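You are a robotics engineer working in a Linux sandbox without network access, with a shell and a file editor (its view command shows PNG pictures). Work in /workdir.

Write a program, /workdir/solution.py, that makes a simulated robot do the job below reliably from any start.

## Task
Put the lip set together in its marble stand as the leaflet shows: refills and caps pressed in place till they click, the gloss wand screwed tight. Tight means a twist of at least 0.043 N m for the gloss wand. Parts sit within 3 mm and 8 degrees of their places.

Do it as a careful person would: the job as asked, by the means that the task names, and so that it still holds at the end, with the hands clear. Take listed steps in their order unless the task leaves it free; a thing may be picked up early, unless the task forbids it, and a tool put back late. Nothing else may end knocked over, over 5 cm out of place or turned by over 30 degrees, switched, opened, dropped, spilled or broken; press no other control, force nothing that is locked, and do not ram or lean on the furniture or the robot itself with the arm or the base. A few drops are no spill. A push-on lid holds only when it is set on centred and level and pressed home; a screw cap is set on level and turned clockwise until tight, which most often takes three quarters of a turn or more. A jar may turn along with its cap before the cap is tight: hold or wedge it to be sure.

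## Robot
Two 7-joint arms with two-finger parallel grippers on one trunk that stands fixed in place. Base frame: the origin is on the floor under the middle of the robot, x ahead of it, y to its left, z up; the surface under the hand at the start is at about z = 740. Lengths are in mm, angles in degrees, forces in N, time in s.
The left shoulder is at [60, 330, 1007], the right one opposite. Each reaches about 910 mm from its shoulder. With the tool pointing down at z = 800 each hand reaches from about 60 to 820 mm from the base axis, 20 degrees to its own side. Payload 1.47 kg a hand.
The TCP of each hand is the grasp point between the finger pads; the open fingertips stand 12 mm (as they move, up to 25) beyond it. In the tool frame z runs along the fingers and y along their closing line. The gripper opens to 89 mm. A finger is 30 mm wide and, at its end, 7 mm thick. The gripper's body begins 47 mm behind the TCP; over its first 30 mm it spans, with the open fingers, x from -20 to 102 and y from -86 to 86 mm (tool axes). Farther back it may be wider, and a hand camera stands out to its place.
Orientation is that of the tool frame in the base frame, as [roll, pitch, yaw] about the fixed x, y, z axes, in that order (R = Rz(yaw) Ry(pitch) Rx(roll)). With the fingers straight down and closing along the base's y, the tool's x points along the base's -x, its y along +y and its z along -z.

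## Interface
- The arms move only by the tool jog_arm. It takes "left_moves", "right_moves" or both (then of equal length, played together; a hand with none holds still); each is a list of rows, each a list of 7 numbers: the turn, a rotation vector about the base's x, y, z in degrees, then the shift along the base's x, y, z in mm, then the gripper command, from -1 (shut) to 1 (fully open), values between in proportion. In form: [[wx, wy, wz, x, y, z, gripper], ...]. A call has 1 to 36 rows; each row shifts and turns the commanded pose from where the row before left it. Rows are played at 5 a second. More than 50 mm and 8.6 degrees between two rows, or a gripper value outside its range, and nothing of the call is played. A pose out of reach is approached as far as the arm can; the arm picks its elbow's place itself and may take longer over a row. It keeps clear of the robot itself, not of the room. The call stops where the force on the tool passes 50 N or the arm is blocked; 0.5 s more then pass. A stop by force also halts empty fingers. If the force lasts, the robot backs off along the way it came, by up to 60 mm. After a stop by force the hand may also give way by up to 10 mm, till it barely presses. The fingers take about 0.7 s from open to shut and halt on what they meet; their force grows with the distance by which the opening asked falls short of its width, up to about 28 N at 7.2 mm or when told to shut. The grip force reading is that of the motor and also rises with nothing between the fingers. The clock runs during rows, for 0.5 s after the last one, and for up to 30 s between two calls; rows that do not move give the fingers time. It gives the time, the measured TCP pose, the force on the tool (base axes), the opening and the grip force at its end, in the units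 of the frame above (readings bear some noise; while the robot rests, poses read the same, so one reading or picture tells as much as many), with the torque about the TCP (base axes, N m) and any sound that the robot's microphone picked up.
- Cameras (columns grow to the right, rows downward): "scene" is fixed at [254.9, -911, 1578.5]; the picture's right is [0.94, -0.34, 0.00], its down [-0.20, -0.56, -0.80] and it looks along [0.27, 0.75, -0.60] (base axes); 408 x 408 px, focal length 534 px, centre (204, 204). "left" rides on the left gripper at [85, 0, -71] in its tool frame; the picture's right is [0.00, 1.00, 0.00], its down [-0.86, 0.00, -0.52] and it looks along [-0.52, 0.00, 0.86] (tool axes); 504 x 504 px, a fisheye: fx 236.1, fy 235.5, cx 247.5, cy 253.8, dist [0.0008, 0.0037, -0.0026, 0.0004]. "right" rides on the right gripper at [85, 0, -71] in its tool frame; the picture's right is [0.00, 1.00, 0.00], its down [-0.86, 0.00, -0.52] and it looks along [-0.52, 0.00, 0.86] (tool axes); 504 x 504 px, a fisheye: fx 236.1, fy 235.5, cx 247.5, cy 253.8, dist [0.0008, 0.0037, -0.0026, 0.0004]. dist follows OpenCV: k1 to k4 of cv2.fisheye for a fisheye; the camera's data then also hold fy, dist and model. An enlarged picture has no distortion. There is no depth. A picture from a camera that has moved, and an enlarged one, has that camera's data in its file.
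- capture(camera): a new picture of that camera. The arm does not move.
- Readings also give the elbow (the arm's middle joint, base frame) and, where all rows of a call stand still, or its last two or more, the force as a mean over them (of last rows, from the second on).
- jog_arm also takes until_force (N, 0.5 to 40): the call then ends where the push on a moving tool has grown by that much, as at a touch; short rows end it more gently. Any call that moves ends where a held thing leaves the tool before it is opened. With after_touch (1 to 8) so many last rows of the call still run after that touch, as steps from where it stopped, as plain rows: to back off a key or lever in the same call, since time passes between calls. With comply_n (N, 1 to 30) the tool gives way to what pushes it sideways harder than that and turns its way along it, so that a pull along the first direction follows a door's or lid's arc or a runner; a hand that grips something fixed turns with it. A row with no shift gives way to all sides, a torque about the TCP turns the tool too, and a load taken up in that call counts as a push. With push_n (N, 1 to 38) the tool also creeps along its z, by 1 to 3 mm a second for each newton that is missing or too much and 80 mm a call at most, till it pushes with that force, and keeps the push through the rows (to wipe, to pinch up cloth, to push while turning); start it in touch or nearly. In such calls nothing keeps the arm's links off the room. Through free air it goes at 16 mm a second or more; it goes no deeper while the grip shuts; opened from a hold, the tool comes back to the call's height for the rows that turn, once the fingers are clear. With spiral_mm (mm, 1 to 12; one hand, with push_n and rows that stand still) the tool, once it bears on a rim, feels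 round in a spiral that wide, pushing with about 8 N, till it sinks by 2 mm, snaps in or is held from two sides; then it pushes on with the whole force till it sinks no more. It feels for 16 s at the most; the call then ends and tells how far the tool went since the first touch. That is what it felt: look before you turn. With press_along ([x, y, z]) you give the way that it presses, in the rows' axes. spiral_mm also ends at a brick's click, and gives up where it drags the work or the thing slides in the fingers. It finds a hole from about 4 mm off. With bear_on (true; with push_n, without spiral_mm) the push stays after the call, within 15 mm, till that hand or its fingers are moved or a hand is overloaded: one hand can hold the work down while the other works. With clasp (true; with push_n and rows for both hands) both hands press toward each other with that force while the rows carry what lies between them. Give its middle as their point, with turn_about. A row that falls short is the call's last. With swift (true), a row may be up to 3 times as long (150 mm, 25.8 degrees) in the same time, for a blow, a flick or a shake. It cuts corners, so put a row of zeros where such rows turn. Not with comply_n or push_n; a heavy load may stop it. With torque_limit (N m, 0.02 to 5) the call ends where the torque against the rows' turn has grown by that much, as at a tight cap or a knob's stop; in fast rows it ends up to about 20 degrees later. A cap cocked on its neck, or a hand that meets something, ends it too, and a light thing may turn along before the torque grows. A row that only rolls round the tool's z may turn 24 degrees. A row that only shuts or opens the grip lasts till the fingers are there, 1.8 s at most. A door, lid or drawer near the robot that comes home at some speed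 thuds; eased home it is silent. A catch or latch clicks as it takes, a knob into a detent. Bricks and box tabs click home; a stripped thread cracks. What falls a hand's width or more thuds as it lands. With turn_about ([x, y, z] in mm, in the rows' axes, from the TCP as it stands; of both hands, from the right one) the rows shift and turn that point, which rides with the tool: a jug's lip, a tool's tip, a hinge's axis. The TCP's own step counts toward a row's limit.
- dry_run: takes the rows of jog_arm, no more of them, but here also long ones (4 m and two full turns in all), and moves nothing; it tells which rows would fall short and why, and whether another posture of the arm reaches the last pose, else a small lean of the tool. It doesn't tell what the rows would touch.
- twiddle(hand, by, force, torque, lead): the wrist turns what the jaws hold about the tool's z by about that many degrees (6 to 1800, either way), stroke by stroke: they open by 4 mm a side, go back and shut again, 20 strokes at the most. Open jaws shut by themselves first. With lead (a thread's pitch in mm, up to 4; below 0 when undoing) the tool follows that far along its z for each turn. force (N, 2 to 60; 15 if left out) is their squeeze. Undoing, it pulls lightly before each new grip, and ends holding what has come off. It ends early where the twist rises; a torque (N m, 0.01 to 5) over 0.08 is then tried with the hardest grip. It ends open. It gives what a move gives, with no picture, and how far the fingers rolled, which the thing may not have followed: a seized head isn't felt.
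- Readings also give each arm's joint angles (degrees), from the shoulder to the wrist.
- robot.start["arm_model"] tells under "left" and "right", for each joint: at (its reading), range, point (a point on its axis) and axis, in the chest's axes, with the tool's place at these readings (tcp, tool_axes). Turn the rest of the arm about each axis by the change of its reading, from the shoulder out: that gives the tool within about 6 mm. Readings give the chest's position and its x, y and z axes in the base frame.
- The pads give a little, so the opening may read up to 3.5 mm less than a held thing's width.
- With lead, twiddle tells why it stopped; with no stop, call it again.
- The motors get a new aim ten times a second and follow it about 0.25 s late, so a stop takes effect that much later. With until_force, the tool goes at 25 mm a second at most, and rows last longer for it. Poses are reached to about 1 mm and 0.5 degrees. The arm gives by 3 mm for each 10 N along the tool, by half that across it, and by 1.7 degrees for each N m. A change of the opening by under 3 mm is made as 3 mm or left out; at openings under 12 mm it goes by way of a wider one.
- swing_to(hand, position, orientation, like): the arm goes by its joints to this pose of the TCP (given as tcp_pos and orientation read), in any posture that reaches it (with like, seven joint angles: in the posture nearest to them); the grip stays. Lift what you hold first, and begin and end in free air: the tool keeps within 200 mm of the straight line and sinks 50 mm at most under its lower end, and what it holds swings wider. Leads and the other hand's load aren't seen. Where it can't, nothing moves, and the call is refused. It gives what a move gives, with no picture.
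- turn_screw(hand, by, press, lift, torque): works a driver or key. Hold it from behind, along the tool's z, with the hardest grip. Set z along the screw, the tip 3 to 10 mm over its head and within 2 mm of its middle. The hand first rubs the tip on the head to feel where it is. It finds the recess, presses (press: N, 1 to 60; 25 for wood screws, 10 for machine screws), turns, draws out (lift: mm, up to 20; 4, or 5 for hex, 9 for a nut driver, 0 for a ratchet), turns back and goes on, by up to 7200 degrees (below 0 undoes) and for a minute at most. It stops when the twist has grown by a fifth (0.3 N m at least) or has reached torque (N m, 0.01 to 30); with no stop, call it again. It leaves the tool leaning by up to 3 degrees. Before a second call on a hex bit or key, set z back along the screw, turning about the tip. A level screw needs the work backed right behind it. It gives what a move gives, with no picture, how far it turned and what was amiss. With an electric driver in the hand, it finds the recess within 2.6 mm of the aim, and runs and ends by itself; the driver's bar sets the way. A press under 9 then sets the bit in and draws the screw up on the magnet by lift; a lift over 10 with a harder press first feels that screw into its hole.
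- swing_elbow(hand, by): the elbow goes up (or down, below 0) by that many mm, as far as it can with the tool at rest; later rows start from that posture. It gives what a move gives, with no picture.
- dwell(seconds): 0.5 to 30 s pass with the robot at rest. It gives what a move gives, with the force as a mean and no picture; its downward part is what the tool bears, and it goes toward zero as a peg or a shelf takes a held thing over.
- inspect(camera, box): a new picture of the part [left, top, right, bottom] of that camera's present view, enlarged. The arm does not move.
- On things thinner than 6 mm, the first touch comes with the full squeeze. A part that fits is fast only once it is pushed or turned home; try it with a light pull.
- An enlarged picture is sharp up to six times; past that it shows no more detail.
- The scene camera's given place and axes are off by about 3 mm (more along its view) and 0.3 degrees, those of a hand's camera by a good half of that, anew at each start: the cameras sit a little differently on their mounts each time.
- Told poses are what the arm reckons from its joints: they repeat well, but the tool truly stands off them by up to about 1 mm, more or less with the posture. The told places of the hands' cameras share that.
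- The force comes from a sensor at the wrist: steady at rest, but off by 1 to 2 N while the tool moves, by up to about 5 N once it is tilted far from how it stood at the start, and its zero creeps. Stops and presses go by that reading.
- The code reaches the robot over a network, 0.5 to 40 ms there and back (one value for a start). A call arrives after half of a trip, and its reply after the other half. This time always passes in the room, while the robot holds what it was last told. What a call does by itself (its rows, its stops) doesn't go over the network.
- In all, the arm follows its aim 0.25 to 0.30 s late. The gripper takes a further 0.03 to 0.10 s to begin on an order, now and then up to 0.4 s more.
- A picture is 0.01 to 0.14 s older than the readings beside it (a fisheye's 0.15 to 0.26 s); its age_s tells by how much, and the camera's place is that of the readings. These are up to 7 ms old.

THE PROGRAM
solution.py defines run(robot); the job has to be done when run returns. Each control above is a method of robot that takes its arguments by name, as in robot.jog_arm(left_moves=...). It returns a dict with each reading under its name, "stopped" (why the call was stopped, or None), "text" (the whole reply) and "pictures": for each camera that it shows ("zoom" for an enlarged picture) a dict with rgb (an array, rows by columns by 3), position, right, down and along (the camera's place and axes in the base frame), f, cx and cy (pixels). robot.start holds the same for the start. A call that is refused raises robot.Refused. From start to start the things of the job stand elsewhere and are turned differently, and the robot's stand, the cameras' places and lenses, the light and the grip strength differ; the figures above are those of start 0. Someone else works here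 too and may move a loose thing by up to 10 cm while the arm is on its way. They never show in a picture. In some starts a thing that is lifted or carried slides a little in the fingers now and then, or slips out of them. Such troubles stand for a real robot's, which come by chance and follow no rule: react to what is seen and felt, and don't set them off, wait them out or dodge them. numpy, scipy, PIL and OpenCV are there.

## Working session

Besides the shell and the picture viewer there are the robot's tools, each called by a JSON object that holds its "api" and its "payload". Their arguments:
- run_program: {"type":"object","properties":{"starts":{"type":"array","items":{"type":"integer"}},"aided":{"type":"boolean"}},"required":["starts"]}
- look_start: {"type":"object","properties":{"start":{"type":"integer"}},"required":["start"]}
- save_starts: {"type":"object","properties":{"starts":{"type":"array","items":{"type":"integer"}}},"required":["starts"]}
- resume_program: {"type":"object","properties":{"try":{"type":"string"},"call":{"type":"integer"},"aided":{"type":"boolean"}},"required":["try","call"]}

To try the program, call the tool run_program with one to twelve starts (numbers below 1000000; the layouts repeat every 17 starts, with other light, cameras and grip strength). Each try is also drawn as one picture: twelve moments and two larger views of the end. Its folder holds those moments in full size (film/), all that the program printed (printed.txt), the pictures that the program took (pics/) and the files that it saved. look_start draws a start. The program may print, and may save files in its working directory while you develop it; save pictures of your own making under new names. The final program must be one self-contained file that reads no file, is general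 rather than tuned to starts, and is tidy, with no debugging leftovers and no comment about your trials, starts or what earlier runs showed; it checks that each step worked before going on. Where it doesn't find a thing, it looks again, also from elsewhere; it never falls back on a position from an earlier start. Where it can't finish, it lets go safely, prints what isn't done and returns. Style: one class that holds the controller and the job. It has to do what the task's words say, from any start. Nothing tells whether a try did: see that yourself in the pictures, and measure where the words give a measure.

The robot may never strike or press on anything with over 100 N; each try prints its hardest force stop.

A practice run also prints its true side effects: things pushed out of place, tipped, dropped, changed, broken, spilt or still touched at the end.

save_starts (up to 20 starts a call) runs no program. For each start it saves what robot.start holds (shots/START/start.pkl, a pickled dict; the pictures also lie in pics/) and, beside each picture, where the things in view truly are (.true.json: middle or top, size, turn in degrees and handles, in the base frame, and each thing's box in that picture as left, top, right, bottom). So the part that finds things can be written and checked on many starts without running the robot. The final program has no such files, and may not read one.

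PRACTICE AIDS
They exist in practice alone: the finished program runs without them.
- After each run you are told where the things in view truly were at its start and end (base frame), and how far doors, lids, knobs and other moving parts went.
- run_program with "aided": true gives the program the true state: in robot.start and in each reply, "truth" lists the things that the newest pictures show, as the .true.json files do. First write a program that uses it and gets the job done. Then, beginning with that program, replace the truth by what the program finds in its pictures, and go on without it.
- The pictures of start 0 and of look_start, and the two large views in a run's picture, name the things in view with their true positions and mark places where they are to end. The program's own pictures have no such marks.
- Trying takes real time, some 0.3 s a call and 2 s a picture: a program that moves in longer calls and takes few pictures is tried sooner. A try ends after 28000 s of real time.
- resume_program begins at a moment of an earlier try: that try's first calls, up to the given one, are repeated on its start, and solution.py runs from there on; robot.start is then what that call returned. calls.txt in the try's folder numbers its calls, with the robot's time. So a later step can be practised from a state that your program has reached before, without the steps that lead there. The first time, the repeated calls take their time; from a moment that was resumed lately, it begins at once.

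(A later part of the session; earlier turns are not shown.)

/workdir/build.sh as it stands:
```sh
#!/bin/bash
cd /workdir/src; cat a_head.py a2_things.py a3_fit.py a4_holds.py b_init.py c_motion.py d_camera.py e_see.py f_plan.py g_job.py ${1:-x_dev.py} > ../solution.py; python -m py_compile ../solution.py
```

```bash
cd /workdir && cat src/c_motion.py src/d_camera.py
```

```text
    # Arm model

    def load_arm(self, hand):
        start = self.robot.start
        chest = pose_from(start['chest position'], np.transpose(start['chest axes']))
        model = start['arm_model'][hand]
        axes = np.array(model['axis']) @ chest[:3, :3].T
        tool = chest @ pose_from(model['tcp'], np.transpose(model['tool_axes']))
        tool[:3, :3] = Rotation.from_matrix(tool[:3, :3]).as_matrix()
        return Record(at=np.array(model['at']), limits=np.array(model['range']), tool=tool,
                      axes=axes / np.linalg.norm(axes, axis=1, keepdims=True),
                      points=apply(chest, np.array(model['point'])))

    def forward(self, hand, joints):
        """Tool poses, joint axes and joint places for a stack of joint angles."""
        arm = self.arms[hand]
        carried, axes, points = shift(np.zeros(len(joints))), [], []
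        for axis, point, angles in zip(arm.axes, arm.points, (joints - arm.at).T):
            axes.append(carried[:, :3, :3] @ axis)
            points.append(carried[:, :3, :3] @ point + carried[:, :3, 3])
            carried = carried @ shift(*point) @ turn(*np.outer(axis, angles)) @ shift(*-point)
        return carried @ arm.tool, np.stack(axes, 1), np.stack(points, 1)

    def inverse(self, hand, poses, near=None):
        """Joint angles for each pose, elbow up or `near` given ones, and what they have to spare."""
        arm = self.arms[hand]
        if near is None:
            toward = poses[:, :3, 3] - WRIST_BACK * poses[:, :3, 2] - arm.points[0]
            joints, elbow = np.tile([0.0, 30, 0, 90, 0, 70, 0], (len(poses), 1)), 0
            joints[:, 0] = np.degrees(np.arctan2(toward[:, 1], toward[:, 0])) * arm.axes[0, 2]
            tools, axes, _ = self.forward(hand, joints)
            roll = np.einsum('nji,nj->ni', tools[:, :3, :3], poses[:, :3, 0])
            joints[:, 6] = np.degrees(np.arctan2(roll[:, 1], roll[:, 0])) * (axes[:, 6] * tools[:, :3, 2]).sum(1)
        else:
            joints = near + np.zeros((len(poses), 7))
            elbow = self.forward(hand, joints)[1][:, 3, 2]
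        for _ in range(24):
            tools, axes, points = self.forward(hand, joints)
            turns, shifts = difference(tools, poses)
            error = np.c_[shifts / 300, np.radians(turns), 0.3 * (elbow - axes[:, 3, 2])]
            elbow_roll = 0.3 * np.cross(axes, axes[:, 3:4])[..., 2:] * (np.arange(7) < 3)[:, None]
            jacobian = np.concatenate([np.cross(axes, tools[:, None, :3, 3] - points) / 300, axes, elbow_roll], 2)
            damped = jacobian.transpose(0, 2, 1) @ jacobian + 0.002 * np.eye(7)
            step = (jacobian @ np.linalg.solve(damped, error[..., None]))[..., 0]
            joints += np.degrees(step / np.maximum(1, np.abs(step).max(1, keepdims=True) / 0.5))
        if near is None:
            joints = (joints + 180) % 360 - 180
        spare_turn = np.minimum(joints - arm.limits[:, 0], arm.limits[:, 1] - joints).min(1) - 10
        spare_reach = 636 - np.linalg.norm(points[:, 5] - arm.points[0], axis=1)
        found = np.abs(error[:, :6]).max(1) < 0.005
        return joints, np.where(found, np.minimum(spare_turn, spare_reach), -1)

    def joints(self, hand):
        return np.array(self.state[f'{hand}_joint angles'], float)

    def tool(self, hand):
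        rotation = Rotation.from_euler('xyz', self.state[f'{hand}_orientation'], degrees=True)
        return pose_from(self.state[f'{hand}_tcp_pos'], rotation.as_matrix())

    def opening(self, hand):
        return self.state[f'{hand}_width']

    # Free room

    def obstacles(self, without=(), floor=TABLE):
        """Everything that is known to stand on the table, and all below the floor."""
        return joined(boxes_from([(200, 1500, -1500, 1500, TABLE - 100, floor)]),
                      *[(self.where(thing) @ thing.boxes[0], thing.boxes[1]) for thing in self.things.values()
                        if thing.pose is not None and not thing.hand and thing not in without])

    def room(self, poses, opening, obstacles, load=None):
        """The room left round the hand and its load at each pose."""
        own, halves = hand_boxes(opening)
        if load:
            own, halves = joined((own, halves), (load.pose @ load.boxes[0], load.boxes[1]))
        return np.concatenate([gap((poses[first:first + 200, None] @ own, halves), obstacles)
                               for first in range(0, len(poses), 200)])

    def arm_room(self, hand, joints, obstacles):
        """The room left round the forearm and the wrist; the trunk and the other arm, parked, count too."""
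        side, points = -HANDS[hand], self.forward(hand, joints)[2]
        robot = boxes_from([(-200, 130, -400, 400, 0, 1090), (-200, 420, 420 * side, 700 * side, 1000, 1500)])
        centres = np.linspace(points[:, 3], points[:, 5], 4, axis=1)
        return gap((shift(*np.moveaxis(centres, -1, 0)), np.full((4, 3), 60.0)), joined(obstacles, robot))

    # Moves

    def call(self, control, **arguments):
        self.state = getattr(self.robot, control)(**arguments)
        heard = str(self.state.get('heard', ''))
        for part in filter(None, map(self.load, HANDS)):
            part.clicked |= 'snap' in heard or 'click' in heard
        return not self.state['stopped']

    def rows(self, hand, poses):
        chain = np.concatenate([self.aim[hand][None], poses])
        turns, shifts = difference(chain[:-1], chain[1:])
        rows = np.c_[turns, shifts, np.full(len(poses), self.grip[hand])].tolist()
        return [{f'{hand}_moves': rows[first:first + 36]} for first in range(0, len(rows), 36)]

    def follow(self, hand, poses, **options):
        """Takes the tool through the poses, one a row. False if something stopped it or it fell short."""
        done = all(self.call('jog_arm', **rows, **options) for rows in self.rows(hand, poses))
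        done = done and apart(self.tool(hand), poses[-1])[1] < 8
        gave_way = 'push_n' in options or 'comply_n' in options
        self.aim[hand] = poses[-1] if done and not gave_way else self.tool(hand)
        return done

    def slide(self, hand, goal, step=20.0, **options):
        """Moves the tool in a straight line, by at most `step` a row."""
        start = self.aim[hand]
        rotation, offset = difference(start, goal)
        count = int(max(np.linalg.norm(rotation) / 6, np.linalg.norm(offset) / step)) + 1
        shares = np.arange(1, count + 1) / count
        poses = turn(*np.outer(rotation, shares)) @ pose_from((0, 0, 0), start[:3, :3])
        poses[:, :3, 3] = start[:3, 3] + np.outer(shares, offset)
        return self.follow(hand, poses, **options)

    def rise(self, hand, by, **options):
        return self.slide(hand, shift(z=by) @ self.aim[hand], **options)

    def settle(self, hand, goal):
        """Slides to a pose and takes out what the tool, or the foot of its load, falls short by."""
        point = self.load(hand).pose if self.load(hand) else np.eye(4)
        if not self.slide(hand, goal, 10):
            return False
        for _ in range(2):
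            offset = difference(self.tool(hand) @ point, goal @ point)[1]
            if np.linalg.norm(offset[:2]) > 0.25:
                self.slide(hand, shift(*offset) @ self.aim[hand])
        return True

    def set_opening(self, hand, opening):
        grip = np.clip(2 * opening / FULL_OPENING - 1, -1, 1)
        if grip != self.grip[hand]:
            self.grip[hand] = grip
            self.follow(hand, self.aim[hand][None])

    def lifted(self, hand, poses, by):
        """The poses raised, and drawn toward the shoulder where they would leave the arm's reach."""
        def wrist(tools):
            return tools[..., :3, 3] - WRIST_BACK * tools[..., :3, 2] - self.arms[hand].points[0]
        raised = shift(z=by) @ poses
        reach = np.maximum(np.linalg.norm(wrist(poses), axis=-1), 640)
        offset = wrist(raised)
        allowed = np.sqrt(np.maximum(reach ** 2 - offset[..., 2] ** 2, 1))
        excess = np.maximum(1 - allowed / np.linalg.norm(offset[..., :2], axis=-1), 0)
        return shift(-excess * offset[..., 0], -excess * offset[..., 1]) @ raised

    def swing(self, hand, goal, joints):
        angles = Rotation.from_matrix(goal[:3, :3]).as_euler('xyz', degrees=True)
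        try:
            done = self.call('swing_to', hand=hand, position=goal[:3, 3].tolist(), orientation=angles.tolist(),
                             like=joints.tolist())
        except self.robot.Refused:
            return False
        self.aim[hand] = goal if done else self.tool(hand)
        return done

    def travel(self, hand, goal):
        """Takes the hand to a pose by its joints, going up first and down last as far as that needs."""
        self.clear_way(hand)
        obstacles = self.obstacles(floor=OVERHEAD)
        for height in (0, 40, 80, 130, 200, 280):
            ends = np.array([self.aim[hand], goal])
            ends = self.lifted(hand, ends, np.maximum(ends[:, 2, 3].min() + height - ends[:, 2, 3], 0))
            first = self.inverse(hand, ends[:1], self.joints(hand))[0][0]
            last = self.inverse(hand, ends[1:], self.inverse(hand, goal[None])[0])[0][0]
            tools = self.forward(hand, np.linspace(first, last, 30))[0]
            if self.room(tools, self.opening(hand), obstacles, self.load(hand)).min() < 25:
                continue
            if self.reposition(hand, ends[0]) and self.swing(hand, ends[1], last):
                return self.reposition(hand, goal)
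            if self.state['stopped']:
                break
        return False

    def carry(self, hand, goal):
        """Takes the held part to a tool pose gently, and no higher than the things on its way demand."""
        part, start = self.load(hand), self.aim[hand]
        first = self.inverse(hand, start[None], self.joints(hand))[0][0]
        last = self.inverse(hand, goal[None])[0][0] if apart(start, goal)[0] > 20 else first
        last = self.inverse(hand, goal[None], last)[0][0]
        count = int(max(apart(start, goal)[1] / 16, np.abs(last - first).sum() / 12, apart(start, goal)[0] / 4)) + 2
        path = self.forward(hand, np.linspace(first, last, count))[0]
        path[[0, -1]] = start, goal
        feet = np.linspace(*[middle(part, pose @ part.pose) for pose in (start, goal)], count)
        path[:, :3, 3] += feet - middle(part, path @ part.pose)
        levels, obstacles = np.arange(0, 200, 8), self.obstacles()
        blocked = [self.room(shift(z=level) @ path, part.how.width, obstacles, part) < 12 for level in levels]
        needed = (np.array(blocked) * (levels + 8)[:, None]).max(0)
        heights = (needed - 10 * np.abs(np.subtract.outer(range(count), range(count)))).max(1)
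        path = self.lifted(hand, path, heights)
        if not self.slide(hand, shift(z=min(heights[0], 62)) @ start, 8) or not self.slide(hand, path[0]):
            return False
        if any(self.robot.dry_run(**rows).get(f'{hand} hand would fall short')
               for rows in self.rows(hand, path[::count // 36 + 1])):
            return self.travel(hand, goal)
        return self.follow(hand, path[1:]) and self.reposition(hand, goal)

    def reposition(self, hand, goal):
        return apart(self.aim[hand], goal)[1] < 1 or self.slide(hand, goal, 30)

    def clear_way(self, hand):
        """Sends the other arm out to its side."""
        other = next(name for name in HANDS if name != hand)
        if self.working != hand:
            self.working = other
            self.park(other)
            self.working = hand

    def park(self, hand):
        side = HANDS[hand]
        goal = shift(330, 520 * side, TABLE + 310) @ pointing(180 + 30 * side, 0)
        if apart(self.aim[hand], goal)[1] > 10:
            self.travel(hand, goal)

    # Pictures

    def load_camera(self, hand):
        """Where a camera sits on its hand, and how it renders the table's wood."""
        picture = self.robot.start['pictures'][hand]
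        axes = Rotation.from_matrix(np.transpose([picture['right'], picture['down'], picture['along']]))
        view = view_of(picture, pose_from(picture['position'], axes.as_matrix()))
        x, y = combinations(np.arange(380, 640, 10), np.arange(60, 400, 10) * HANDS[hand])
        wood = np.median(sample(view.rgb, project(view, np.c_[x, y, 0 * x + TABLE])[None])[0], 0)
        return Record(lens=view, mount=inv(self.tool(hand)) @ view.pose, wood=wood)

    def calibrate(self, hand):
        """Corrects a camera's place on its hand by where it shows the open fingers."""
        views = [self.picture(hand, apply(self.tool(hand), corners(boxes_from([(-15, 15, y, y, -26, 12)]), 4)))
                 for y in (-48, 48)]
        expected = views[0].tool @ pose_from((0, 0, 0), [[0, 1, 0], [0, 0, 1], [1, 0, 0]])
        fingers = new_thing('fingers', 'fingers', 'black')
        seen, support = match_edges(fingers, expected, views, freedom((2.5, 2.5, 2.5, 0, 0, 0)))
        if support > 0.35:
            self.cameras[hand].mount = inv(views[0].tool) @ expected @ inv(seen) @ views[0].pose

    def picture(self, hand, points=None):
        """The hand camera's whole view, or the part that holds some points enlarged."""
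        self.call('dwell', seconds=0.5)
        camera = self.cameras[hand]
        if points is None:
            return self.develop(hand, self.robot.capture(camera=hand)['pictures'][hand])
        camera.lens.pose = self.tool(hand) @ camera.mount
        pixels = project(camera.lens, points)
        half = np.clip(np.ptp(pixels, axis=0).max() / 2, 42, 115)
        centre = np.clip((pixels.min(0) + pixels.max(0)) / 2, half, len(camera.lens.rgb) - half)
        box = np.r_[centre - half, centre + half].round().astype(int).tolist()
        return self.develop(hand, self.robot.inspect(camera=hand, box=box)['pictures']['zoom'])

    def close_up(self, hand, thing, margin):
        return self.picture(hand, apply(self.where(thing), corners(thing.boxes, margin)))

    def develop(self, hand, picture):
        """A picture with what the fits work on: its viewpoint, its colours and its slopes."""
        camera = self.cameras[hand]
        view = view_of(picture, self.tool(hand) @ camera.mount)
        view.tool, view.opening = self.tool(hand), self.opening(hand)
        view.evidence = colour_evidence(view.rgb, camera.wood)
        smooth = cv2.GaussianBlur(np.sqrt(view.rgb / camera.wood.mean()).astype(np.float32), (0, 0), 1.1)
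        view.slopes = [cv2.Sobel(smooth, -1, *order, scale=1 / 8) for order in ((1, 0), (0, 1))]
        view.depth = np.full(view.rgb.shape[:2], 2000, np.float32)
        return view

    def go_and_face(self, point, distance, toward, hands=HANDS, target=None):
        """Brings a hand to where its camera sees the point from about the direction `toward`."""
        obstacles = self.obstacles(floor=OVERHEAD)
        screens = self.obstacles(without=self.family(target) if target else ())
        headings, tilts, extras = combinations(np.arange(0, 360, 20), (-25, -10, 0, 10, 25, 40), (0, 45))
        poses = shift(*point) @ pointing(headings, tilts) @ shift(z=-distance - extras)
        roomy = self.room(poses, FULL_OPENING, obstacles) > 26
        choices = []
        for hand in hands:
            joints, spare = self.inverse(hand, poses)
            sight = unit((poses @ self.cameras[hand].mount)[:, :3, 3] - point)
            hidden = ray_lengths(point, sight, screens).min(0) < distance
            cost = (np.degrees(np.arccos(np.clip(sight @ unit(np.array(toward, float)), -1, 1))) + 60 * hidden
                    + 0.03 * np.abs(joints - self.joints(hand)).max(1) + 12 * (hand != self.working) + 0.2 * extras)
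            usable = roomy & (spare > 0) & (self.arm_room(hand, joints, obstacles) > 10)
            choices += [(cost[i], hand, poses[i]) for i in np.flatnonzero(usable)]
        for _, hand, pose in sorted(choices, key=lambda choice: choice[0])[:3]:
            if self.travel(hand, pose):
                self.set_opening(hand, FULL_OPENING)
                return hand
        return None
```

```bash
cd /workdir && cat src/e_see.py src/f_plan.py
```

```text
    # Seeing

    def prepare(self, views, thing, without=()):
        """Notes in each picture how far it sees past everything else that is known."""
        others = [other for other in self.things.values()
                  if other.sure and other.pose is not None and other not in (thing, *without)]
        for view in views:
            size = len(view.rgb)
            pixels = np.transpose(combinations(*[np.arange(1.5, size, 4)] * 2))[:, ::-1]
            eye, lines = view.pose[:3, 3], sight_lines(view, pixels)
            own, halves = joined(finger_boxes(view.opening), housing_boxes())
            blind = np.isfinite(ray_lengths(eye, lines, (view.tool @ own[:-1], halves[:-1])).min(0))
            if view.fisheye:
                blind |= (lines @ view.pose[:3, 2] < 0.52) | (lines @ view.tool[:3, 0] < -0.8)
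            depth, claimed = np.where(blind, 0, 2000.0), blind.copy()
            if view.fisheye and self.tabletop is not None:
                landing = eye[:2] + lines[:, :2] * (eye[2] - TABLE) / np.maximum(-lines[:, 2:], 1e-3)
                claimed |= sample(self.tabletop, (landing[None] - MAP_CORNER) / MAP_CELL)[0] < 1
            for other in others:
                lengths = ray_lengths(eye, lines, (self.where(other) @ other.boxes[0], other.boxes[1])).min(0)
                depth = np.minimum(depth, lengths + 3)
                if not (other.kind in ('stand', 'holder') and thing.how and (thing.examined or thing.parent)):
                    claimed |= np.isfinite(lengths)
            view.depth, view.unclaimed = (
                cv2.resize(cv2.erode(image.reshape(size // 4, -1).astype(np.float32), None), (size, size),
                           interpolation=cv2.INTER_NEAREST) for image in (depth, depth * ~claimed))

    def resting_poses(self, thing, spot):
        """The ways in which a thing can rest on the table, or on a tray there, with its middle over a spot."""
        headings, level = np.arange(0, 360, 30), TABLE
        if thing.kind == 'leaflet':
            poses = turn(z=[-110, -90, -70]) @ turn(x=-36)
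        elif thing.how is None:
            poses = turn(z=headings)
        else:
            ends = turn(z=[0, 30, 60]) @ turn(y=[[0], [180]])
            poses = np.r_[ends.reshape(-1, 4, 4), turn(z=headings) @ turn(y=90)]
            for tray in (self.things['stand'], self.things['holder']):
                base = tray.solids[:1]
                if tray.pose is not None and within(base, apply(inv(tray.pose), np.array([[*spot, TABLE + 8]])))[0]:
                    level = TABLE + base[0].rings[-1, 0]
        poses = poses @ shift(z=-thing.height / 2)
        return shift(*spot, level - lowest(thing.boxes, poses)) @ poses

    def find_tabletop(self, views):
        """Maps the table's top, so that nothing beside it is taken for a part."""
        self.prepare(views, self.things['leaflet'])
        wood = cv2.morphologyEx(np.uint8(votes_for('wood', views, 0) > 0.8), cv2.MORPH_OPEN, np.ones((7, 7)))
        largest = max(cv2.findContours(wood, cv2.RETR_EXTERNAL, cv2.CHAIN_APPROX_SIMPLE)[0], key=cv2.contourArea)
        corners = cv2.boxPoints(cv2.minAreaRect(largest)).astype(np.int32)
        self.tabletop = cv2.erode(cv2.fillConvexPoly(np.zeros(wood.shape, np.float32), corners, 1), np.ones((7, 7)))

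    def likely_spots(self, thing, views, count):
        """The places on the table over which the pictures agree best on the thing's colour."""
        heights = [60] if thing.kind == 'leaflet' else [12, 35]
        votes = np.max([cv2.GaussianBlur(votes_for(thing.colour, views, height), (0, 0), thing.size / 30)
                        for height in heights], 0) * self.tabletop
        spots = []
        while len(spots) < count and (not spots or votes.max() > 0.15):
            spots.append(MAP[np.unravel_index(votes.argmax(), votes.shape)])
            votes[np.linalg.norm(MAP - spots[-1], axis=2) < 0.7 * thing.size] = 0
        return spots

    def guesses(self, thing, views):
        """Where wide pictures may show a thing, the likeliest pose first."""
        self.prepare(views, thing, self.family(thing))
        basis = freedom((thing.size / 7, thing.size / 7, 0, 0, 0, 12))
        starts = [self.resting_poses(thing, spot) for spot in self.likely_spots(thing, views, 3)]
        found = [match_colours(thing, poses, views, basis) for poses in starts]
        found += [match_colours(thing, home[None], views, basis / 5) for _, home in self.homes(thing)]
        poses = []
        for pose, score in sorted(found, key=lambda guess: -guess[1]):
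            if score > 0 and all(np.linalg.norm(middle(thing, pose) - middle(thing, other)) > 20 for other in poses):
                poses.append(pose)
        if thing.examined and not thing.how:
            return [pose @ turn(z=180 * (pose[:3, 0] @ thing.pose[:3, 0] < 0)) for pose in poses]
        return poses

    def homes(self, thing):
        """The things that are made to carry a part, each with the part's pose there."""
        places = [('holder', STOCK[thing.name])] if thing.name in STOCK else []
        if thing.how and (self.taker(thing).kind == 'stand' or self.taker(thing).fast):
            places.append(SEATS[thing.name])
        return [(self.things[name], self.where(self.things[name]) @ shift(*place)) for name, place in places
                if self.things[name].pose is not None]

    def bearer(self, thing, pose):
        """The thing that carries a part at this pose, if it sits there as it should."""
        for bearer, home in self.homes(thing):
            offset = inv(home) @ pose
            leeway = 2 if thing.fast else 1
            if (np.hypot(*offset[:2, 3]) < 7 * leeway and lean(offset) < 8 * leeway
                    and -3 * leeway < offset[2, 3] < thing.how.loose + 3 * leeway):
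                return bearer
        return None

    def survey(self, places):
        """Wide pictures from above of places on the table."""
        views = []
        for x, y in places:
            hand = self.go_and_face(np.array([x, y, TABLE]), 300, UP, sorted(HANDS, reverse=y < 0)[:1])
            hand = hand or self.go_and_face(np.array([x, y, TABLE]), 300, UP)
            if hand:
                views.append(self.picture(hand))
        return views

    def take_stock(self):
        """Gets a first idea of where everything is."""
        for hand in HANDS:
            self.calibrate(hand)
        views = [self.develop(hand, self.robot.start['pictures'][hand]) for hand in HANDS]
        views += self.survey(OVERVIEW)
        self.find_tabletop(views)
        holder = self.things['holder']
        for thing in self.things.values():
            if thing.name not in STOCK:
                thing.pose = next(iter(self.guesses(thing, views)), None)
            elif holder.pose is not None:
                self.note(thing, holder.pose @ shift(*STOCK[thing.name]), holder)
        for thing in self.things.values():
            thing.sure = thing.how is None or thing.name in STOCK

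    def recognise(self, thing, views):
        """Settles a thing's pose from close views, whichever way round it lies. False if it is not in them."""
        self.prepare(views, thing)
        pose = self.where(thing)
        near, level = freedom((4, 4, 0, 0, 0, 10)), freedom((1.5, 1.5, 1, 0.3, 0.3, 3))
        if thing.how is None:
            trials = [(pose @ turn(z=yaw), near, level) for yaw in ((0,) if thing.examined else (0, 180))]
            pose = best_fit(thing, views, trials, enough=np.inf)
        else:
            resting = np.r_[pose[None], self.resting_poses(thing, middle(thing, pose)[:2])]
            sitting = freedom((0.7, 0.7, 2, 0.3, 0.3, 3))
            trials = [(home @ shift(z=height), None, sitting) for _, home in self.homes(thing)
                      for height in (thing.how.loose / 2, 0, thing.how.loose) if apart(home, pose)[1] < 15]
            trials += [(start, near, level) for start in (pose, pose @ shift(z=thing.height) @ turn(y=180))]
            if upright(pose) and not thing.how.round:
                trials += [(pose @ turn(z=yaw), freedom((3, 3, 0, 0, 0, 0)), level) for yaw in range(0, 90, 15)]
            trials += [(resting, freedom((9, 9, 0, 0, 0, 15)), level),
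                       (resting, freedom((9, 9, 8, 18, 18, 18)), freedom((1.5, 1.5, 1.5, 3, 3, 3)), 0.12)]
            pose = best_fit(thing, views, trials)
        thing.sure = pose is not None
        if thing.sure:
            pose = rolled(pose, UP) if thing.how and thing.how.round and not upright(pose) else pose
            self.note(thing, pose, self.bearer(thing, pose))
            thing.examined = True
        return thing.sure

    def refit(self, hand, thing):
        """Sharpens a thing's pose by one look from where the hand is. False if it is not about there."""
        before, views = self.where(thing), [self.close_up(hand, thing, 10 if thing.hand else 4)]
        self.prepare(views, thing)
        if thing.hand:
            # A held part may have slid between the pads.
            axes = self.tool(hand)[:3, :3]
            fine = freedom((1.3, 0.3, 1.3, 0.3, 2.5, 0.3), axes)
            slides = np.transpose(combinations(np.arange(-12, 13, 4), [0], np.arange(-4, 21, 4))) @ axes.T
            trials = [(shift(*slide) @ before, None, fine, 0.008 * np.linalg.norm(slide) - 0.04)
                      for slide in sorted(slides, key=np.linalg.norm)]
        else:
            fine = freedom((1.5, 1.5, 1, 0.4, 0.4, 2))
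            trials = [(before, None, fine), (before, freedom((4, 4, 0, 0, 0, 4)), fine)]
        pose = best_fit(thing, views, trials)
        if pose is None:
            return False
        if thing.parent:
            base = self.base_of(thing)
            base.pose = shift(*(middle(thing, pose) - middle(thing, before))[:2]) @ base.pose
        pose = rolled(pose, before[:3, 0]) if thing.how and thing.how.round else pose
        self.note(thing, pose, thing.parent, thing.hand)
        return True

    def examine(self, thing):
        """Looks closely from two sides at a thing, and at what it stands in; again if it lay off the aim."""
        for _ in range(3):
            subjects = [self.base_of(thing), thing] if thing.parent else [thing]
            pose = self.where(thing)
            way = self.where(subjects[0])[:2, 1] if upright(pose) else pose[:2, 2]
            pictures = []
            for side in (1, -1):
                hand = self.go_and_face(middle(thing, pose), 115, (*side * way, 1.3), target=thing)
                if hand:
                    pictures.append([self.close_up(hand, subject, 15) for subject in subjects])
            if not (pictures and all(map(self.recognise, subjects, zip(*pictures)))):
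                return False
            found = self.where(thing)
            if np.linalg.norm(middle(thing, found) - middle(thing, pose)) < 16 and abs(found[:, 2] @ pose[:, 2]) > 0.8:
                break
        return True

    def locate(self, thing):
        """Makes sure where a thing is. If it has gone, searches near its last place, then the whole table."""
        searches = [OVERVIEW, np.add(OVERVIEW, (-70, 0)) * (1, 1.8)]
        if thing.pose is not None:
            if self.examine(thing):
                return True
            if thing.parent and self.locate(self.base_of(thing)) and self.examine(thing):
                return True
            searches.insert(0, self.where(thing)[:2, 3] + [(-60, -70), (-60, 70)])
        for places in searches:
            for pose in self.guesses(thing, self.survey(places))[:3]:
                self.note(thing, pose)
                if self.examine(thing):
                    return True
        return False

    # Planning

    def effort(self, hand, part, tools):
        """What it costs to grip or let go of a part at each tool pose, and the joint angles there."""
        _, first, index = np.unique(tools.reshape(len(tools), -1).round(2) + 0.0, axis=0,
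                                    return_index=True, return_inverse=True)
        tools, obstacles = tools[first], self.obstacles(without=self.family(part))
        joints, spare = self.inverse(hand, tools)
        spare = np.minimum(spare, self.inverse(hand, shift(z=65) @ tools, joints)[1])
        fits, roomy = (self.room(tools, part.how.width + extra, obstacles) > 1 for extra in (8, 20))
        cost = 0.15 * (180 - lean(tools)) + 0.5 * np.maximum(20 - spare, 0) + 10 * ~roomy
        cost += 12 * repeats(part, tools, 10)
        cost[~fits | (spare <= 0) | (self.arm_room(hand, joints, obstacles) < 10)] = np.inf
        return cost[index.ravel()], joints[index.ravel()]

    def plan(self, part, start, berth):
        """The hand and the hold that take a part from a pose to a berth most easily, or None."""
        goals, plans = self.poses_at(berth), []
        options = holds_for(part, start, goals[0], berth)
        for hand in HANDS if options else ():
            pick_costs, pick_joints = self.effort(hand, part, start @ options[0])
            usable = np.isfinite(pick_costs)
            if not usable.any():
                continue
            holds, hold_costs, shorts = (column[usable] for column in options)
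            tools = shift(z=shorts)[:, None] @ goals @ holds[:, None]
            costs, joints = self.effort(hand, part, tools.reshape(-1, 4, 4))
            turning = np.abs(joints.reshape(len(holds), -1, 7) - pick_joints[usable, None]).max(2)
            totals = (costs.reshape(turning.shape) + 0.03 * turning).min(1) + hold_costs + pick_costs[usable]
            plans.append(Record(hand=hand, hold=holds[totals.argmin()], berth=berth,
                                cost=totals.min() + 3 * (hand != self.working)))
        return min((plan for plan in plans if np.isfinite(plan.cost)), key=lambda plan: plan.cost, default=None)

    def free_spots(self, part):
        """Roomy places on the table that both hands reach, the nearest to the part first."""
        spots = shift(*combinations(np.arange(400, 640, 40), np.arange(-200, 201, 40)), TABLE + 30)
        room = gap((spots[:, None], np.array([[1.0, 1, 1]])), self.obstacles(self.family(part), floor=TABLE - 99))
        cost = np.linalg.norm(spots[:, :2, 3] - self.where(part)[:2, 3], axis=1) - 6 * np.minimum(room, 100)
        return spots[np.argsort(cost)[:3], :2, 3]

    def plan_detour(self, part, start):
        """A plan that sets a part down on the table where it is easier to take on, or None."""
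        if not self.plan(part, start, berth_at(start)):
            return None
        attitudes = [turn(z=heading) @ turn(y=90) @ turn(z=roll)
                     for heading in (180, 0, 90, 270, 135, 225, 45, 315) for roll in (0, 90, 180, 270)]
        if part.kind != 'wand':
            attitudes = [turn(z=heading) for heading in (0, 30, 60, 90, 180, 270)] + attitudes
        for spot in self.free_spots(part):
            for attitude in attitudes:
                if attitude[2, :3] @ start[2, :3] < -0.1:
                    continue
                pose = attitude @ shift(z=-part.height / 2)
                pose = shift(*spot, TABLE - lowest(part.boxes, pose)) @ pose
                plan = self.plan(part, start, berth_at(pose))
                if plan and self.plan(part, pose, self.seat(part)):
                    return plan
        return None

    def plan_fetch(self, part):
        """A plan that brings a part to its seat or nearer to that, or None.

        Where no square grip reaches it, the fingers come askew and turn it as they shut.
        """
        pose = self.where(part)
        for skew in (0, 15, -15, 25, -25):
            start = nudged(pose, np.array([0, 0, 0, 0, 0, skew]), UP * part.height / 2)
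            plan = self.plan(part, start, self.seat(part)) or self.plan_detour(part, start)
            if plan:
                plan.hold = inv(pose) @ start @ plan.hold
                return plan
        return None

    def shortfall(self, part, goal, berth):
        """How far above its goal the held part has to be let go, for the fingers' sake."""
        return max(berth.sunk + 1.5 - finger_gap(part, goal, goal @ inv(part.pose)), 0)

    def easiest_goal(self, part, berth):
        """The number of the berth's pose that the held part reaches most easily, or None."""
        goals = self.poses_at(berth)
        short = self.shortfall(part, goals[0], berth)
        costs, joints = self.effort(part.hand, part, shift(z=short) @ goals @ inv(part.pose))
        costs += 0.05 * np.abs(joints - self.joints(part.hand)).max(1)
        return costs.argmin() if np.isfinite(costs.min()) and short < berth.drop + 4 else None
```

```bash
cd /workdir && cat src/g_job.py src/x_dev.py src/z_run.py; cat brief.py; cat ed.py
```

```text
    # Handling

    def hover(self, hand, tool, level):
        """The tool pose raised till the whole hand is above a level."""
        return self.lifted(hand, tool, max(level - lowest(hand_boxes(20), tool), 0))

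    def free_opening(self, part, tool):
        """How wide the fingers can stand round a part."""
        obstacles = self.obstacles(without=self.family(part))
        width = part.how.width + 0.7 * part.height * abs(self.where(part)[:3, 2] @ tool[:3, 1])
        roomy = (extra for extra in (20, 14) if self.room(tool[None], width + extra, obstacles)[0] > 1)
        return width + next(roomy, 8)

    def take(self, part, plan):
        """Grips a part, looking at it again on the way down. False if it is not in the hand after that."""
        hand = plan.hand
        if not self.travel(hand, self.hover(hand, self.where(part) @ plan.hold, OVERHEAD + 28)):
            return False
        self.set_opening(hand, self.free_opening(part, self.where(part) @ plan.hold))
        if not self.refit(hand, part):
            return False
        top = highest(part.boxes, self.where(part)) + 4
        near = self.hover(hand, self.where(part) @ plan.hold, top)
        if self.slide(hand, near, 5, until_force=6) and self.refit(hand, part):
            tool = self.where(part) @ plan.hold
            if (self.settle(hand, shift(z=near[2, 3] - tool[2, 3]) @ tool)
                    and self.rise(hand, tool[2, 3] - near[2, 3], step=3, until_force=5)):
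                pose = self.where(part)
                self.set_opening(hand, 0)
                if abs(self.opening(hand) - part.how.width + 1) < 3.5:
                    self.note(part, pose, hand=hand)
                    part.pose = squared(part, part.pose)
                    return True
                self.set_opening(hand, self.free_opening(part, tool))
        self.slide(hand, near)
        return False

    def still_held(self, part):
        """False, and a note of where it fell, if the part has left the fingers."""
        if part.hand and self.opening(part.hand) < part.how.width - 5:
            self.note(part, self.resting_poses(part, middle(part, self.where(part))[:2])[-1])
            part.sure = False
        return bool(part.hand)

    def let_go(self, part, pose):
        """Opens the fingers round a part that comes to rest at this pose, and lifts the hand clear."""
        hand = part.hand
        self.set_opening(hand, self.free_opening(part, self.tool(hand)))
        self.note(part, pose, self.bearer(part, pose))
        self.rise(hand, max(highest(part.boxes, pose) + 8 - lowest(finger_boxes(20), self.tool(hand)), 10), step=8)

    def lookout(self, part, goal, berth):
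        """The tool pose near a berth from which the camera sees most of it past the held part."""
        hand, how = part.hand, part.how
        around = self.family(self.base_of(berth.parent)) if berth.parent else []
        level = max([TABLE] + [highest(thing.boxes, self.where(thing)) for thing in around]) + 14
        tool = self.lifted(hand, goal @ inv(part.pose), level - lowest(part.boxes, goal))
        if berth.parent is None:
            return tool
        steps, rim = np.arange(-100, 101, 20), np.array([-1, 0, 1]) * (how.width / 2 + 4)
        offsets = np.array(combinations(steps, steps, (0, 25)))
        tools = shift(*offsets) @ tool
        points = apply(goal, np.transpose(combinations(rim, rim, how.entry - np.array([0, 10, 20]))))
        screens = self.obstacles(without=around[:1] + self.family(berth.parent), floor=TABLE - 99)
        poses, halves = joined(finger_boxes(how.width), (part.pose @ part.boxes[0], part.boxes[1]))
        costs = 0.3 * np.linalg.norm(offsets, axis=0)
        for number, eye in enumerate(tools @ self.cameras[hand].mount):
            sights, boxes = points - eye[:3, 3], joined(screens, (tools[number] @ poses, halves))
            hidden = ray_lengths(eye[:3, 3], unit(sights), boxes).min(0) < np.linalg.norm(sights, axis=1)
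            aside = (unit(sights) @ eye[:3, 2] < 0.65) | (unit(sights) @ tool[:3, 0] < -0.75)
            costs[number] += 100 * np.mean(hidden | aside) + 100 * max(unit(sights)[:, 2].mean() ** 2 - 0.8, 0)
        (joints, spare), obstacles = self.inverse(hand, tools), self.obstacles()
        costs += 500 * (self.room(tools, how.width, obstacles, part) < 12) + 30 * repeats(part, tools, 40)
        costs += 200 * ((spare < 0) | (self.arm_room(hand, joints, obstacles) < 10))
        return tools[costs.argmin()]

    def follow_up(self, hand, thing):
        """Looks for a thing that may have been moved, without moving the hand."""
        before = thing.pose
        for pose in self.guesses(thing, [self.picture(hand)])[:2]:
            thing.pose = pose
            if self.recognise(thing, [self.close_up(hand, thing, 15)]):
                return
            thing.pose, thing.sure = before, True

    def deliver(self, part, berth):
        """Carries the held part to a berth and sets it in. Gives the pose that it rests at there, or None."""
        hand = part.hand
        for _ in range(4):
            choice = self.easiest_goal(part, berth) if self.still_held(part) else None
            if choice is None:
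                break
            goal = self.poses_at(berth)[choice]
            lookout = self.lookout(part, goal, berth)
            part.tried += [lookout, goal @ inv(part.pose)]
            if not (self.carry(hand, lookout) and self.still_held(part)):
                continue
            self.refit(hand, part)
            if berth.parent and not self.refit(hand, berth.parent):
                self.follow_up(hand, self.base_of(berth.parent))
            elif self.insert(part, self.poses_at(berth)[choice], berth):
                return self.poses_at(berth)[choice]
        return None

    def insert(self, part, goal, berth):
        """Lowers the held part onto its goal, feeling for the way in if it meets a rim."""
        hand, how = part.hand, part.how
        tool, short = goal @ inv(part.pose), self.shortfall(part, goal, berth)
        entry, rest = (how.entry, max(short, how.loose)) if berth.parent else (0, short)
        above = shift(z=self.aim[hand][2, 3] - tool[2, 3]) @ tool
        if not (self.slide(hand, above, 10) and self.slide(hand, shift(z=entry + 8) @ tool, 4, until_force=5)
                and self.settle(hand, shift(z=entry + 4) @ tool)):
            return False
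        self.rise(hand, (short or -1.5) - entry - 4, step=1.5, until_force=5, comply_n=2)
        heights = [np.inf, np.inf]
        while self.still_held(part):
            heights.append(self.tool(hand)[2, 3] - tool[2, 3])
            if heights[-1] < rest + 3.5:
                return True
            if berth.parent is None or heights[-1] > heights[-3] - 1:
                break
            stuck = heights[-1] > heights[-2] - 1
            self.push(hand, 8, **({'spiral_mm': 3} if stuck else {'comply_n': 2}))
        return False

    def push(self, hand, force, **options):
        self.follow(hand, np.array([self.aim[hand]] * 8), push_n=force, press_along=[0, 0, -1], **options)

    def press(self, part):
        """Presses the held part down, harder step by step, till it clicks."""
        hand = part.hand
        limit = self.tool(hand)[2, 3] - part.how.loose - 4
        for force in (10, 14, 17, 20, 23, 26):
            if part.clicked or self.tool(hand)[2, 3] < limit:
                break
            self.push(hand, force, comply_n=2)
        return part.clicked

    def screw(self, part):
        """Turns the held wand clockwise till it is tight."""
        hand = part.hand
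        if lean(self.tool(hand)) < 176 or np.hypot(*part.pose[:2, 3]) > 2.5:
            return self.screw_aslant(part)
        self.call('twiddle', hand=hand, by=900, force=15, torque=0.07, lead=THREAD_PITCH)
        self.aim[hand] = self.tool(hand)
        self.grip[hand] = 2 * self.opening(hand) / FULL_OPENING - 1
        return 'torque' in str(self.state['stopped'])

    def screw_aslant(self, part):
        """Screws the wand in with a hand that is not in line with it and swings round it, stroke by stroke."""
        hand, start, axis = part.hand, self.aim[part.hand], shift(*self.where(part)[:3, 3])

        def swing_round(target, pace, lead=0.0, **options):
            angle = target - difference(start, self.aim[hand])[0][2]
            angles = np.linspace(0, angle, int(abs(angle) / pace) + 2)[1:]
            screwing = axis @ shift(z=lead * angles / 360) @ turn(z=angles) @ inv(axis)
            return self.follow(hand, screwing @ self.aim[hand], **options)

        swings = np.arange(-50, 51, 5)
        costs = self.effort(hand, part, axis @ turn(z=swings) @ inv(axis) @ start)[0]
        barred = swings[np.isinf(costs) | (np.abs(swings) == 50)]
        first, last = barred[barred > 0].min() - 5, barred[barred < 0].max() + 5
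        resisted, stalls = False, 0
        for _ in range(8 + 720 // max(first - last, 20)):
            # Once the thread resists, slow strokes draw it tight, till two in a row stall at their outset.
            outset, pace, limit = self.aim[hand], *((1, 0.09) if resisted else (3, 0.05))
            resisted = not swing_round(last, pace, THREAD_PITCH, torque_limit=limit)
            stalls = stalls + 1 if resisted and pace == 1 and apart(outset, self.aim[hand])[0] < 8 else 0
            self.set_opening(hand, part.how.width + 8)
            if stalls == 2 or not swing_round(first, 8):
                break
            self.set_opening(hand, 0)
        return stalls == 2

    def fasten(self, part, goal):
        if part.how.fastening is None:
            return True
        if self.shortfall(part, goal, self.seat(part)) > 0.5:
            return False
        return self.press(part) if part.how.fastening == 'press' else self.screw(part)

    def put_down(self, part):
        """Lowers the held part onto a free spot of the table, however it lies in the hand."""
        hand = part.hand
        any(self.carry(hand, shift(*spot, OVERHEAD + 90) @ pointing(180, 0)) for spot in self.free_spots(part))
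        self.rise(hand, TABLE - lowest(part.boxes, self.where(part)), step=4, until_force=4)
        if self.still_held(part):
            self.let_go(part, self.where(part))

    # The job

    def advance(self, part):
        """Brings a part into its seat and fastens it, or does as much of that as one grip allows."""
        seated = part.how.fastening and part.parent is self.taker(part)
        origin = berth_at(part.pose, part.parent, part.how.sunk if seated else 0)
        plan = self.plan(part, self.where(part), origin) if seated else self.plan_fetch(part)
        if plan is None:
            return
        part.tried.append(self.where(part) @ plan.hold)
        if not self.take(part, plan):
            return
        goal = self.poses_at(origin)[0] if seated else self.deliver(part, plan.berth)
        if goal is not None and plan.berth.parent:
            # The twist reads poorly in a slanted hand, so a wand that came in one gets a new grip first.
            regrip = part.how.fastening == 'screw' and not seated and lean(self.tool(plan.hand)) < 160
            part.fast = not regrip and self.fasten(part, goal)
        if goal is None:
            goal = self.deliver(part, origin)
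        if goal is not None:
            self.let_go(part, goal)

    def install(self, part):
        """Does one step of the leaflet, and takes it up again from whatever state a mishap leaves."""
        taker, depth = self.taker(part), SEATS[part.name][1][2]
        for attempt in range(12):
            found = self.locate(part)
            home = found and part.parent is taker and part.pose[2, 3] < depth + 2
            part.fast = home and (part.fast or part.clicked or part.how.fastening is None)
            if part.fast or not found:
                return found
            if attempt and part.parent is not taker and not (self.install if taker.how else self.locate)(taker):
                return False
            try:
                self.advance(part)
            except self.robot.Refused as refusal:
                print(f'A move with the {part.name} was refused: {refusal}')
            if self.still_held(part):
                self.put_down(part)
        return False

    def run(self):
        self.take_stock()
        for thing in self.things.values():
            if thing.kind != 'leaflet' and thing.name not in STOCK:
                self.locate(thing)
        steps = [self.things[name] for name in SEATS]
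        if self.things['stand'].examined:
            # The caps get a second look at the end: they show that all below them has stayed in place.
            all(self.install(part) for part in steps + [part for part in steps if part.kind == 'cap'])
        for hand in HANDS:
            self.park(hand)
        missing = [part.name for part in steps if not part.fast]
        if missing:
            print('Not done:', ', '.join(missing))


import time, pickle, traceback
from PIL import Image
np.set_printoptions(precision=1,suppress=True,linewidth=200)
LOG=open('log.txt','w'); DEPTH=[0]; SPY=[None]; FITS=[]
def log(*a): print('%5.0f %4d'%(SPY[0].t,SPY[0].n),'  '*DEPTH[0]+' '.join(str(x) for x in a),file=LOG,flush=True)
class Spy:
    def __init__(s,r): s.r=r; s.start=r.start; s.Refused=r.Refused; s.t=0; s.n=0; s.now=[]; s.known={}; s.last=r.start; s.pics=0; s.wait=0
    def __getattr__(s,k):
        def f(**a):
            s.n+=1; t0=time.time()
            try: rep=getattr(s.r,k)(**a)
            except s.r.Refused as e: s.n-=1; log('REFUSED',k,str(e)[:150]); raise
            s.wait+=time.time()-t0
            if k in('capture','inspect'): s.now=rep.get('truth') or []; s.pics+=1
            elif k=='dry_run':
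                bad=[(x,str(v)[:150]) for x,v in rep.items() if 'short' in x and v]
                if bad: log('DRY',bad)
            else:
                s.t=rep.get('t',s.t); s.last=rep
                h=s.h=a.get('hand') or ('left' if 'left_moves' in a else 'right' if 'right_moves' in a else getattr(s,'h','left'))
                opts={x:v for x,v in a.items() if x in('push_n','spiral_mm','torque_limit','comply_n')}
                extra={x:v for x,v in rep.items() if not x.startswith(('left','right','chest')) and x not in('t','text','truth','pictures','taken') and not x.startswith('stopped')}
                if rep.get('stopped') or extra or opts or (k=='dwell' and a['seconds']==1): log('>',k,opts or '',rep[h+'_tcp_pos'],'F',rep[h+'_force'],'T',rep[h+'_wrist_torque'],'w',rep[h+'_width'],'g',rep[h+'_finger_force'],str(rep['stopped'] or '').split('): ')[-1][:60],extra or '')
            return rep
        return f
def versus(j,th):
    if th.pose is None: return 'nowhere'
    P=j.where(th); c=middle(th,P); T=[t for t in SPY[0].now if th.kind in t['name'] and not(th.kind=='refill' and 'holder' in t['name'])]
    s='%s lean %.1f in %s'%(c,lean(P),th.hand or (th.parent and th.parent.name))
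    if not T: return s
    t=min(T,key=lambda t:np.linalg.norm(t['centre']-c)); return s+' err %s tilt %s'%(c-t['centre'],t['tilt'])
def overlay(th,pose,views,name):
    ims=[]
    for v in views:
        im=v.rgb.copy(); p,_=visible_edges(th,pose,v)
        for u in project(v,apply(pose,p)): cv2.circle(im,tuple(int(np.clip(round(a*16),-9999,99999)) for a in u),11,(0,255,0),-1,cv2.LINE_AA,4)
        ims.append(im)
    Image.fromarray(np.hstack(ims)).save(name,quality=88)
_fit=fit
def fit(thing,views,*a):
    r=_fit(thing,views,*a); FITS.append((r,views)); return r
def wrap(name,quiet=False):
    f=getattr(LipSetJob,name)
    def g(j,*a,**k):
        th=next((x for x in a if isinstance(x,Record) and hasattr(x,'kind')),None); label=name+' '+(th.name if th else '')+' '+' '.join(x for x in a if isinstance(x,str))
        if not quiet: log(label,'{')
        if name in('refit','recognise'): FITS.clear(); before=j.where(th); snap={n:(t.pose,t.parent and t.parent.name,t.hand,t.fast,t.sure,t.examined) for n,t in j.things.items()}
        had=th and th.hand; DEPTH[0]+=not quiet; t0=time.process_time()
        try: r=f(j,*a,**k)
        finally: DEPTH[0]-=not quiet
        out=r if isinstance(r,(bool,np.bool_)) or r is None else ''
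        if name in('refit','recognise'):
            best,views=max(FITS,key=lambda x:x[0].quality); tag='%04d_%s'%(SPY[0].n,th.name.replace(' ','_'))
            overlay(th,best.pose,views,'fit_%s.jpg'%tag)
            pickle.dump(dict(op=name,name=th.name,snap=snap,state={k:v for k,v in j.state.items() if k.startswith(('left','right'))},tabletop=j.tabletop>0,truth=SPY[0].now,views=[{k:v for k,v in vars(v).items() if k in('pose','focal','centre','fisheye','tool','opening','number','wood')} for v in views]),open('fit_%s.pkl'%tag,'wb'))
            out='%s [%s] moved %s -> %s'%(r,' '.join('%.2f/%.2f/%.1f'%(x.support,x.colour,x.gold) for x,_ in FITS),middle(th,j.where(th))-middle(th,before),versus(j,th)); FITS.clear()
        if name.startswith('plan') and r: 
            T=j.where(th)@r.hold; out='%s cost %.0f pick tilt %.0f hold %s lean %.0f cpu %.1f'%(r.hand,r.cost,180-lean(T),r.hold[:3,3],180-lean(r.hold),time.process_time()-t0)
        if name=='insert' and th.hand: out='%s off goal (tool axes) %s base %s'%(r,((j.where(th)[:3,3]-a[1][:3,3])@j.tool(th.hand)[:3,:3]),j.where(th)[:3,3]-a[1][:3,3])
        if name=='lookout': out='offset %s tilt %.0f cam %s cpu %.1f'%((r@th.pose)[:3,3]-a[1][:3,3],180-lean(r),'up' if r[2,0]>0 else 'down',time.process_time()-t0)
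        if name=='guesses': out=[middle(th,p).round() for p in r]
        if name=='calibrate': c=j.cameras[a[0]]; out=c.mount[:3,3]
        if name in('travel','carry','go_and_face','settle','still_held') and r or name=='still_held' and not had: return r
        log('}' if not quiet else '',label,out); return r
    setattr(LipSetJob,name,g)
for n in 'install locate take deliver insert fasten plan_detour follow_up put_down screw_aslant'.split(): wrap(n)
for n in 'calibrate guesses recognise refit plan travel carry go_and_face settle still_held let_go lookout'.split(): wrap(n,True)
_dev=LipSetJob.develop
def develop(j,hand,pic): view=_dev(j,hand,pic); view.number=SPY[0].n; view.wood=j.cameras[hand].wood; return view
LipSetJob.develop=develop
def run(robot):
    SPY[0]=Spy(robot); t0=time.time()
    try: LipSetJob(SPY[0]).run()
    except Exception: log(traceback.format_exc()); print(traceback.format_exc()[-300:])
    log('END real %.0f wait %.0f cpu %.0f pics %d'%(time.time()-t0,SPY[0].wait,time.process_time(),SPY[0].pics))


def run(robot):
    LipSetJob(robot).run()
import sys,re,glob
# compact digest of a run's logs: only what is out of the ordinary
for d in sorted(glob.glob('/workdir/runs/%s_start*'%sys.argv[1]),key=lambda x:int(x.split('start')[1])):
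    L=open(d+'/log.txt').read().splitlines(); out=[]; cur=None
    for l in L:
        n=l.split()[1] if len(l.split())>1 else ''
        m=re.search(r' install (.*?)  \{',l)
        if m: out.append('| '+''.join(w[:4 if i or len(m.group(1).split())==1 else 1] for i,w in enumerate(m.group(1).split()))+':'); continue
        if re.search(r'\bplan ',l): m=re.search(r'(left|right) cost (\d+) pick tilt (\d+).*lean (\d+)',l); out.append('P%s%s/%s/%s'%(m.group(1)[0],*m.groups()[1:]) if m else 'noplan') if 'detour' not in l and len(l)-len(l[11:].lstrip())<=14 else 0
        elif '} plan_detour' in l: out.append('DETOUR' if 'cost' in l else 'NO-DETOUR')
        elif re.search(r'(refit|recognise) .* False',l): out.append('%s!@%s'%(' '.join(l.split()[2:5]).replace(' False','').replace(' left','').replace(' right',''),n))
        elif 'spiral_mm' in l: out.append('spiral@'+n+('+snap' if 'snap' in l else ''))
        elif 'torque_limit' in l: out.append('s' if 'grew' in l else '.')
        elif 'twiddle' in l: out.append('tw%s'%re.search(r"rolled': ([\d]+)",l).group(1))
        elif 'put_down' in l and '}' in l: out.append('PUTDOWN@'+n)
        elif '} insert' in l: m=re.search(r'(True|False) off goal \(tool axes\) (\[.*?\])',l); out.append('ins' if 'True' in l else 'ins!@'+n+(re.sub(r'\s+',' ',m.group(2)) if m else ''))
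        elif 'still_held' in l: out.append('SLIP@'+n)
        elif 'follow_up' in l and '}' in l: out.append('FOLLOW@'+n)
        elif re.search(r'\} (take|fasten|locate|install|follow_up).* False',l): out.append('%s!@%s'%(l.split()[3],n))
        elif re.search(r'(travel|carry|go_and_face|settle) .*(False|None)',l): out.append('%s!@%s'%(l.split()[2],n))
        elif 'REFUSED' in l or 'DRY' in l or 'Error' in l: out.append(l.strip()[:90])
        elif "'heard'" in l: out.append(re.search(r"'heard': '(.*?)'",l).group(1)+('/'+re.search(r"'push_n': (\d+)",l).group(1) if 'push_n' in l else ''))
        elif 'END' in l: out.append('| grip %s END %s'%(max([float(x) for x in re.findall(r' g ([\d.]+)',' '.join(L))] or [0]),l.split()[0]))
    print(d.split('/')[-1],' '.join(out).replace('noplan DETOUR','DET').replace(' ins snap','').replace(' ins |',' |')[:int(sys.argv[2]) if len(sys.argv)>2 else 2500])
def sub(f,a,b,n=1):
    p='/workdir/src/'+f+'.py'; s=open(p).read()
    assert s.count(a)>=1,(f,a[:60]); assert n!=1 or s.count(a)==1,('many',f,a[:60])
    open(p,'w').write(s.replace(a,b))
def method(f,name,text):
    """replace a whole method or function"""
    import re
    p='/workdir/src/'+f+'.py'; s=open(p).read()
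    m=re.search(r'^( *)def '+name+r'\(.*?(?=\n\n+\1(?:def |# )|\n*\Z)',s,re.S|re.M); assert m,(f,name)
    open(p,'w').write(s[:m.start()]+text.strip('\n')+s[m.end():])
```

```bash
cd /workdir && ./build.sh && cp -r src src_v3 && ls runs | tail -3; df -h /workdir | tail -1
```

```text
026_start49
026_start58
026_start61
/dev/vda        252G  4.4G   77G   6% /
```

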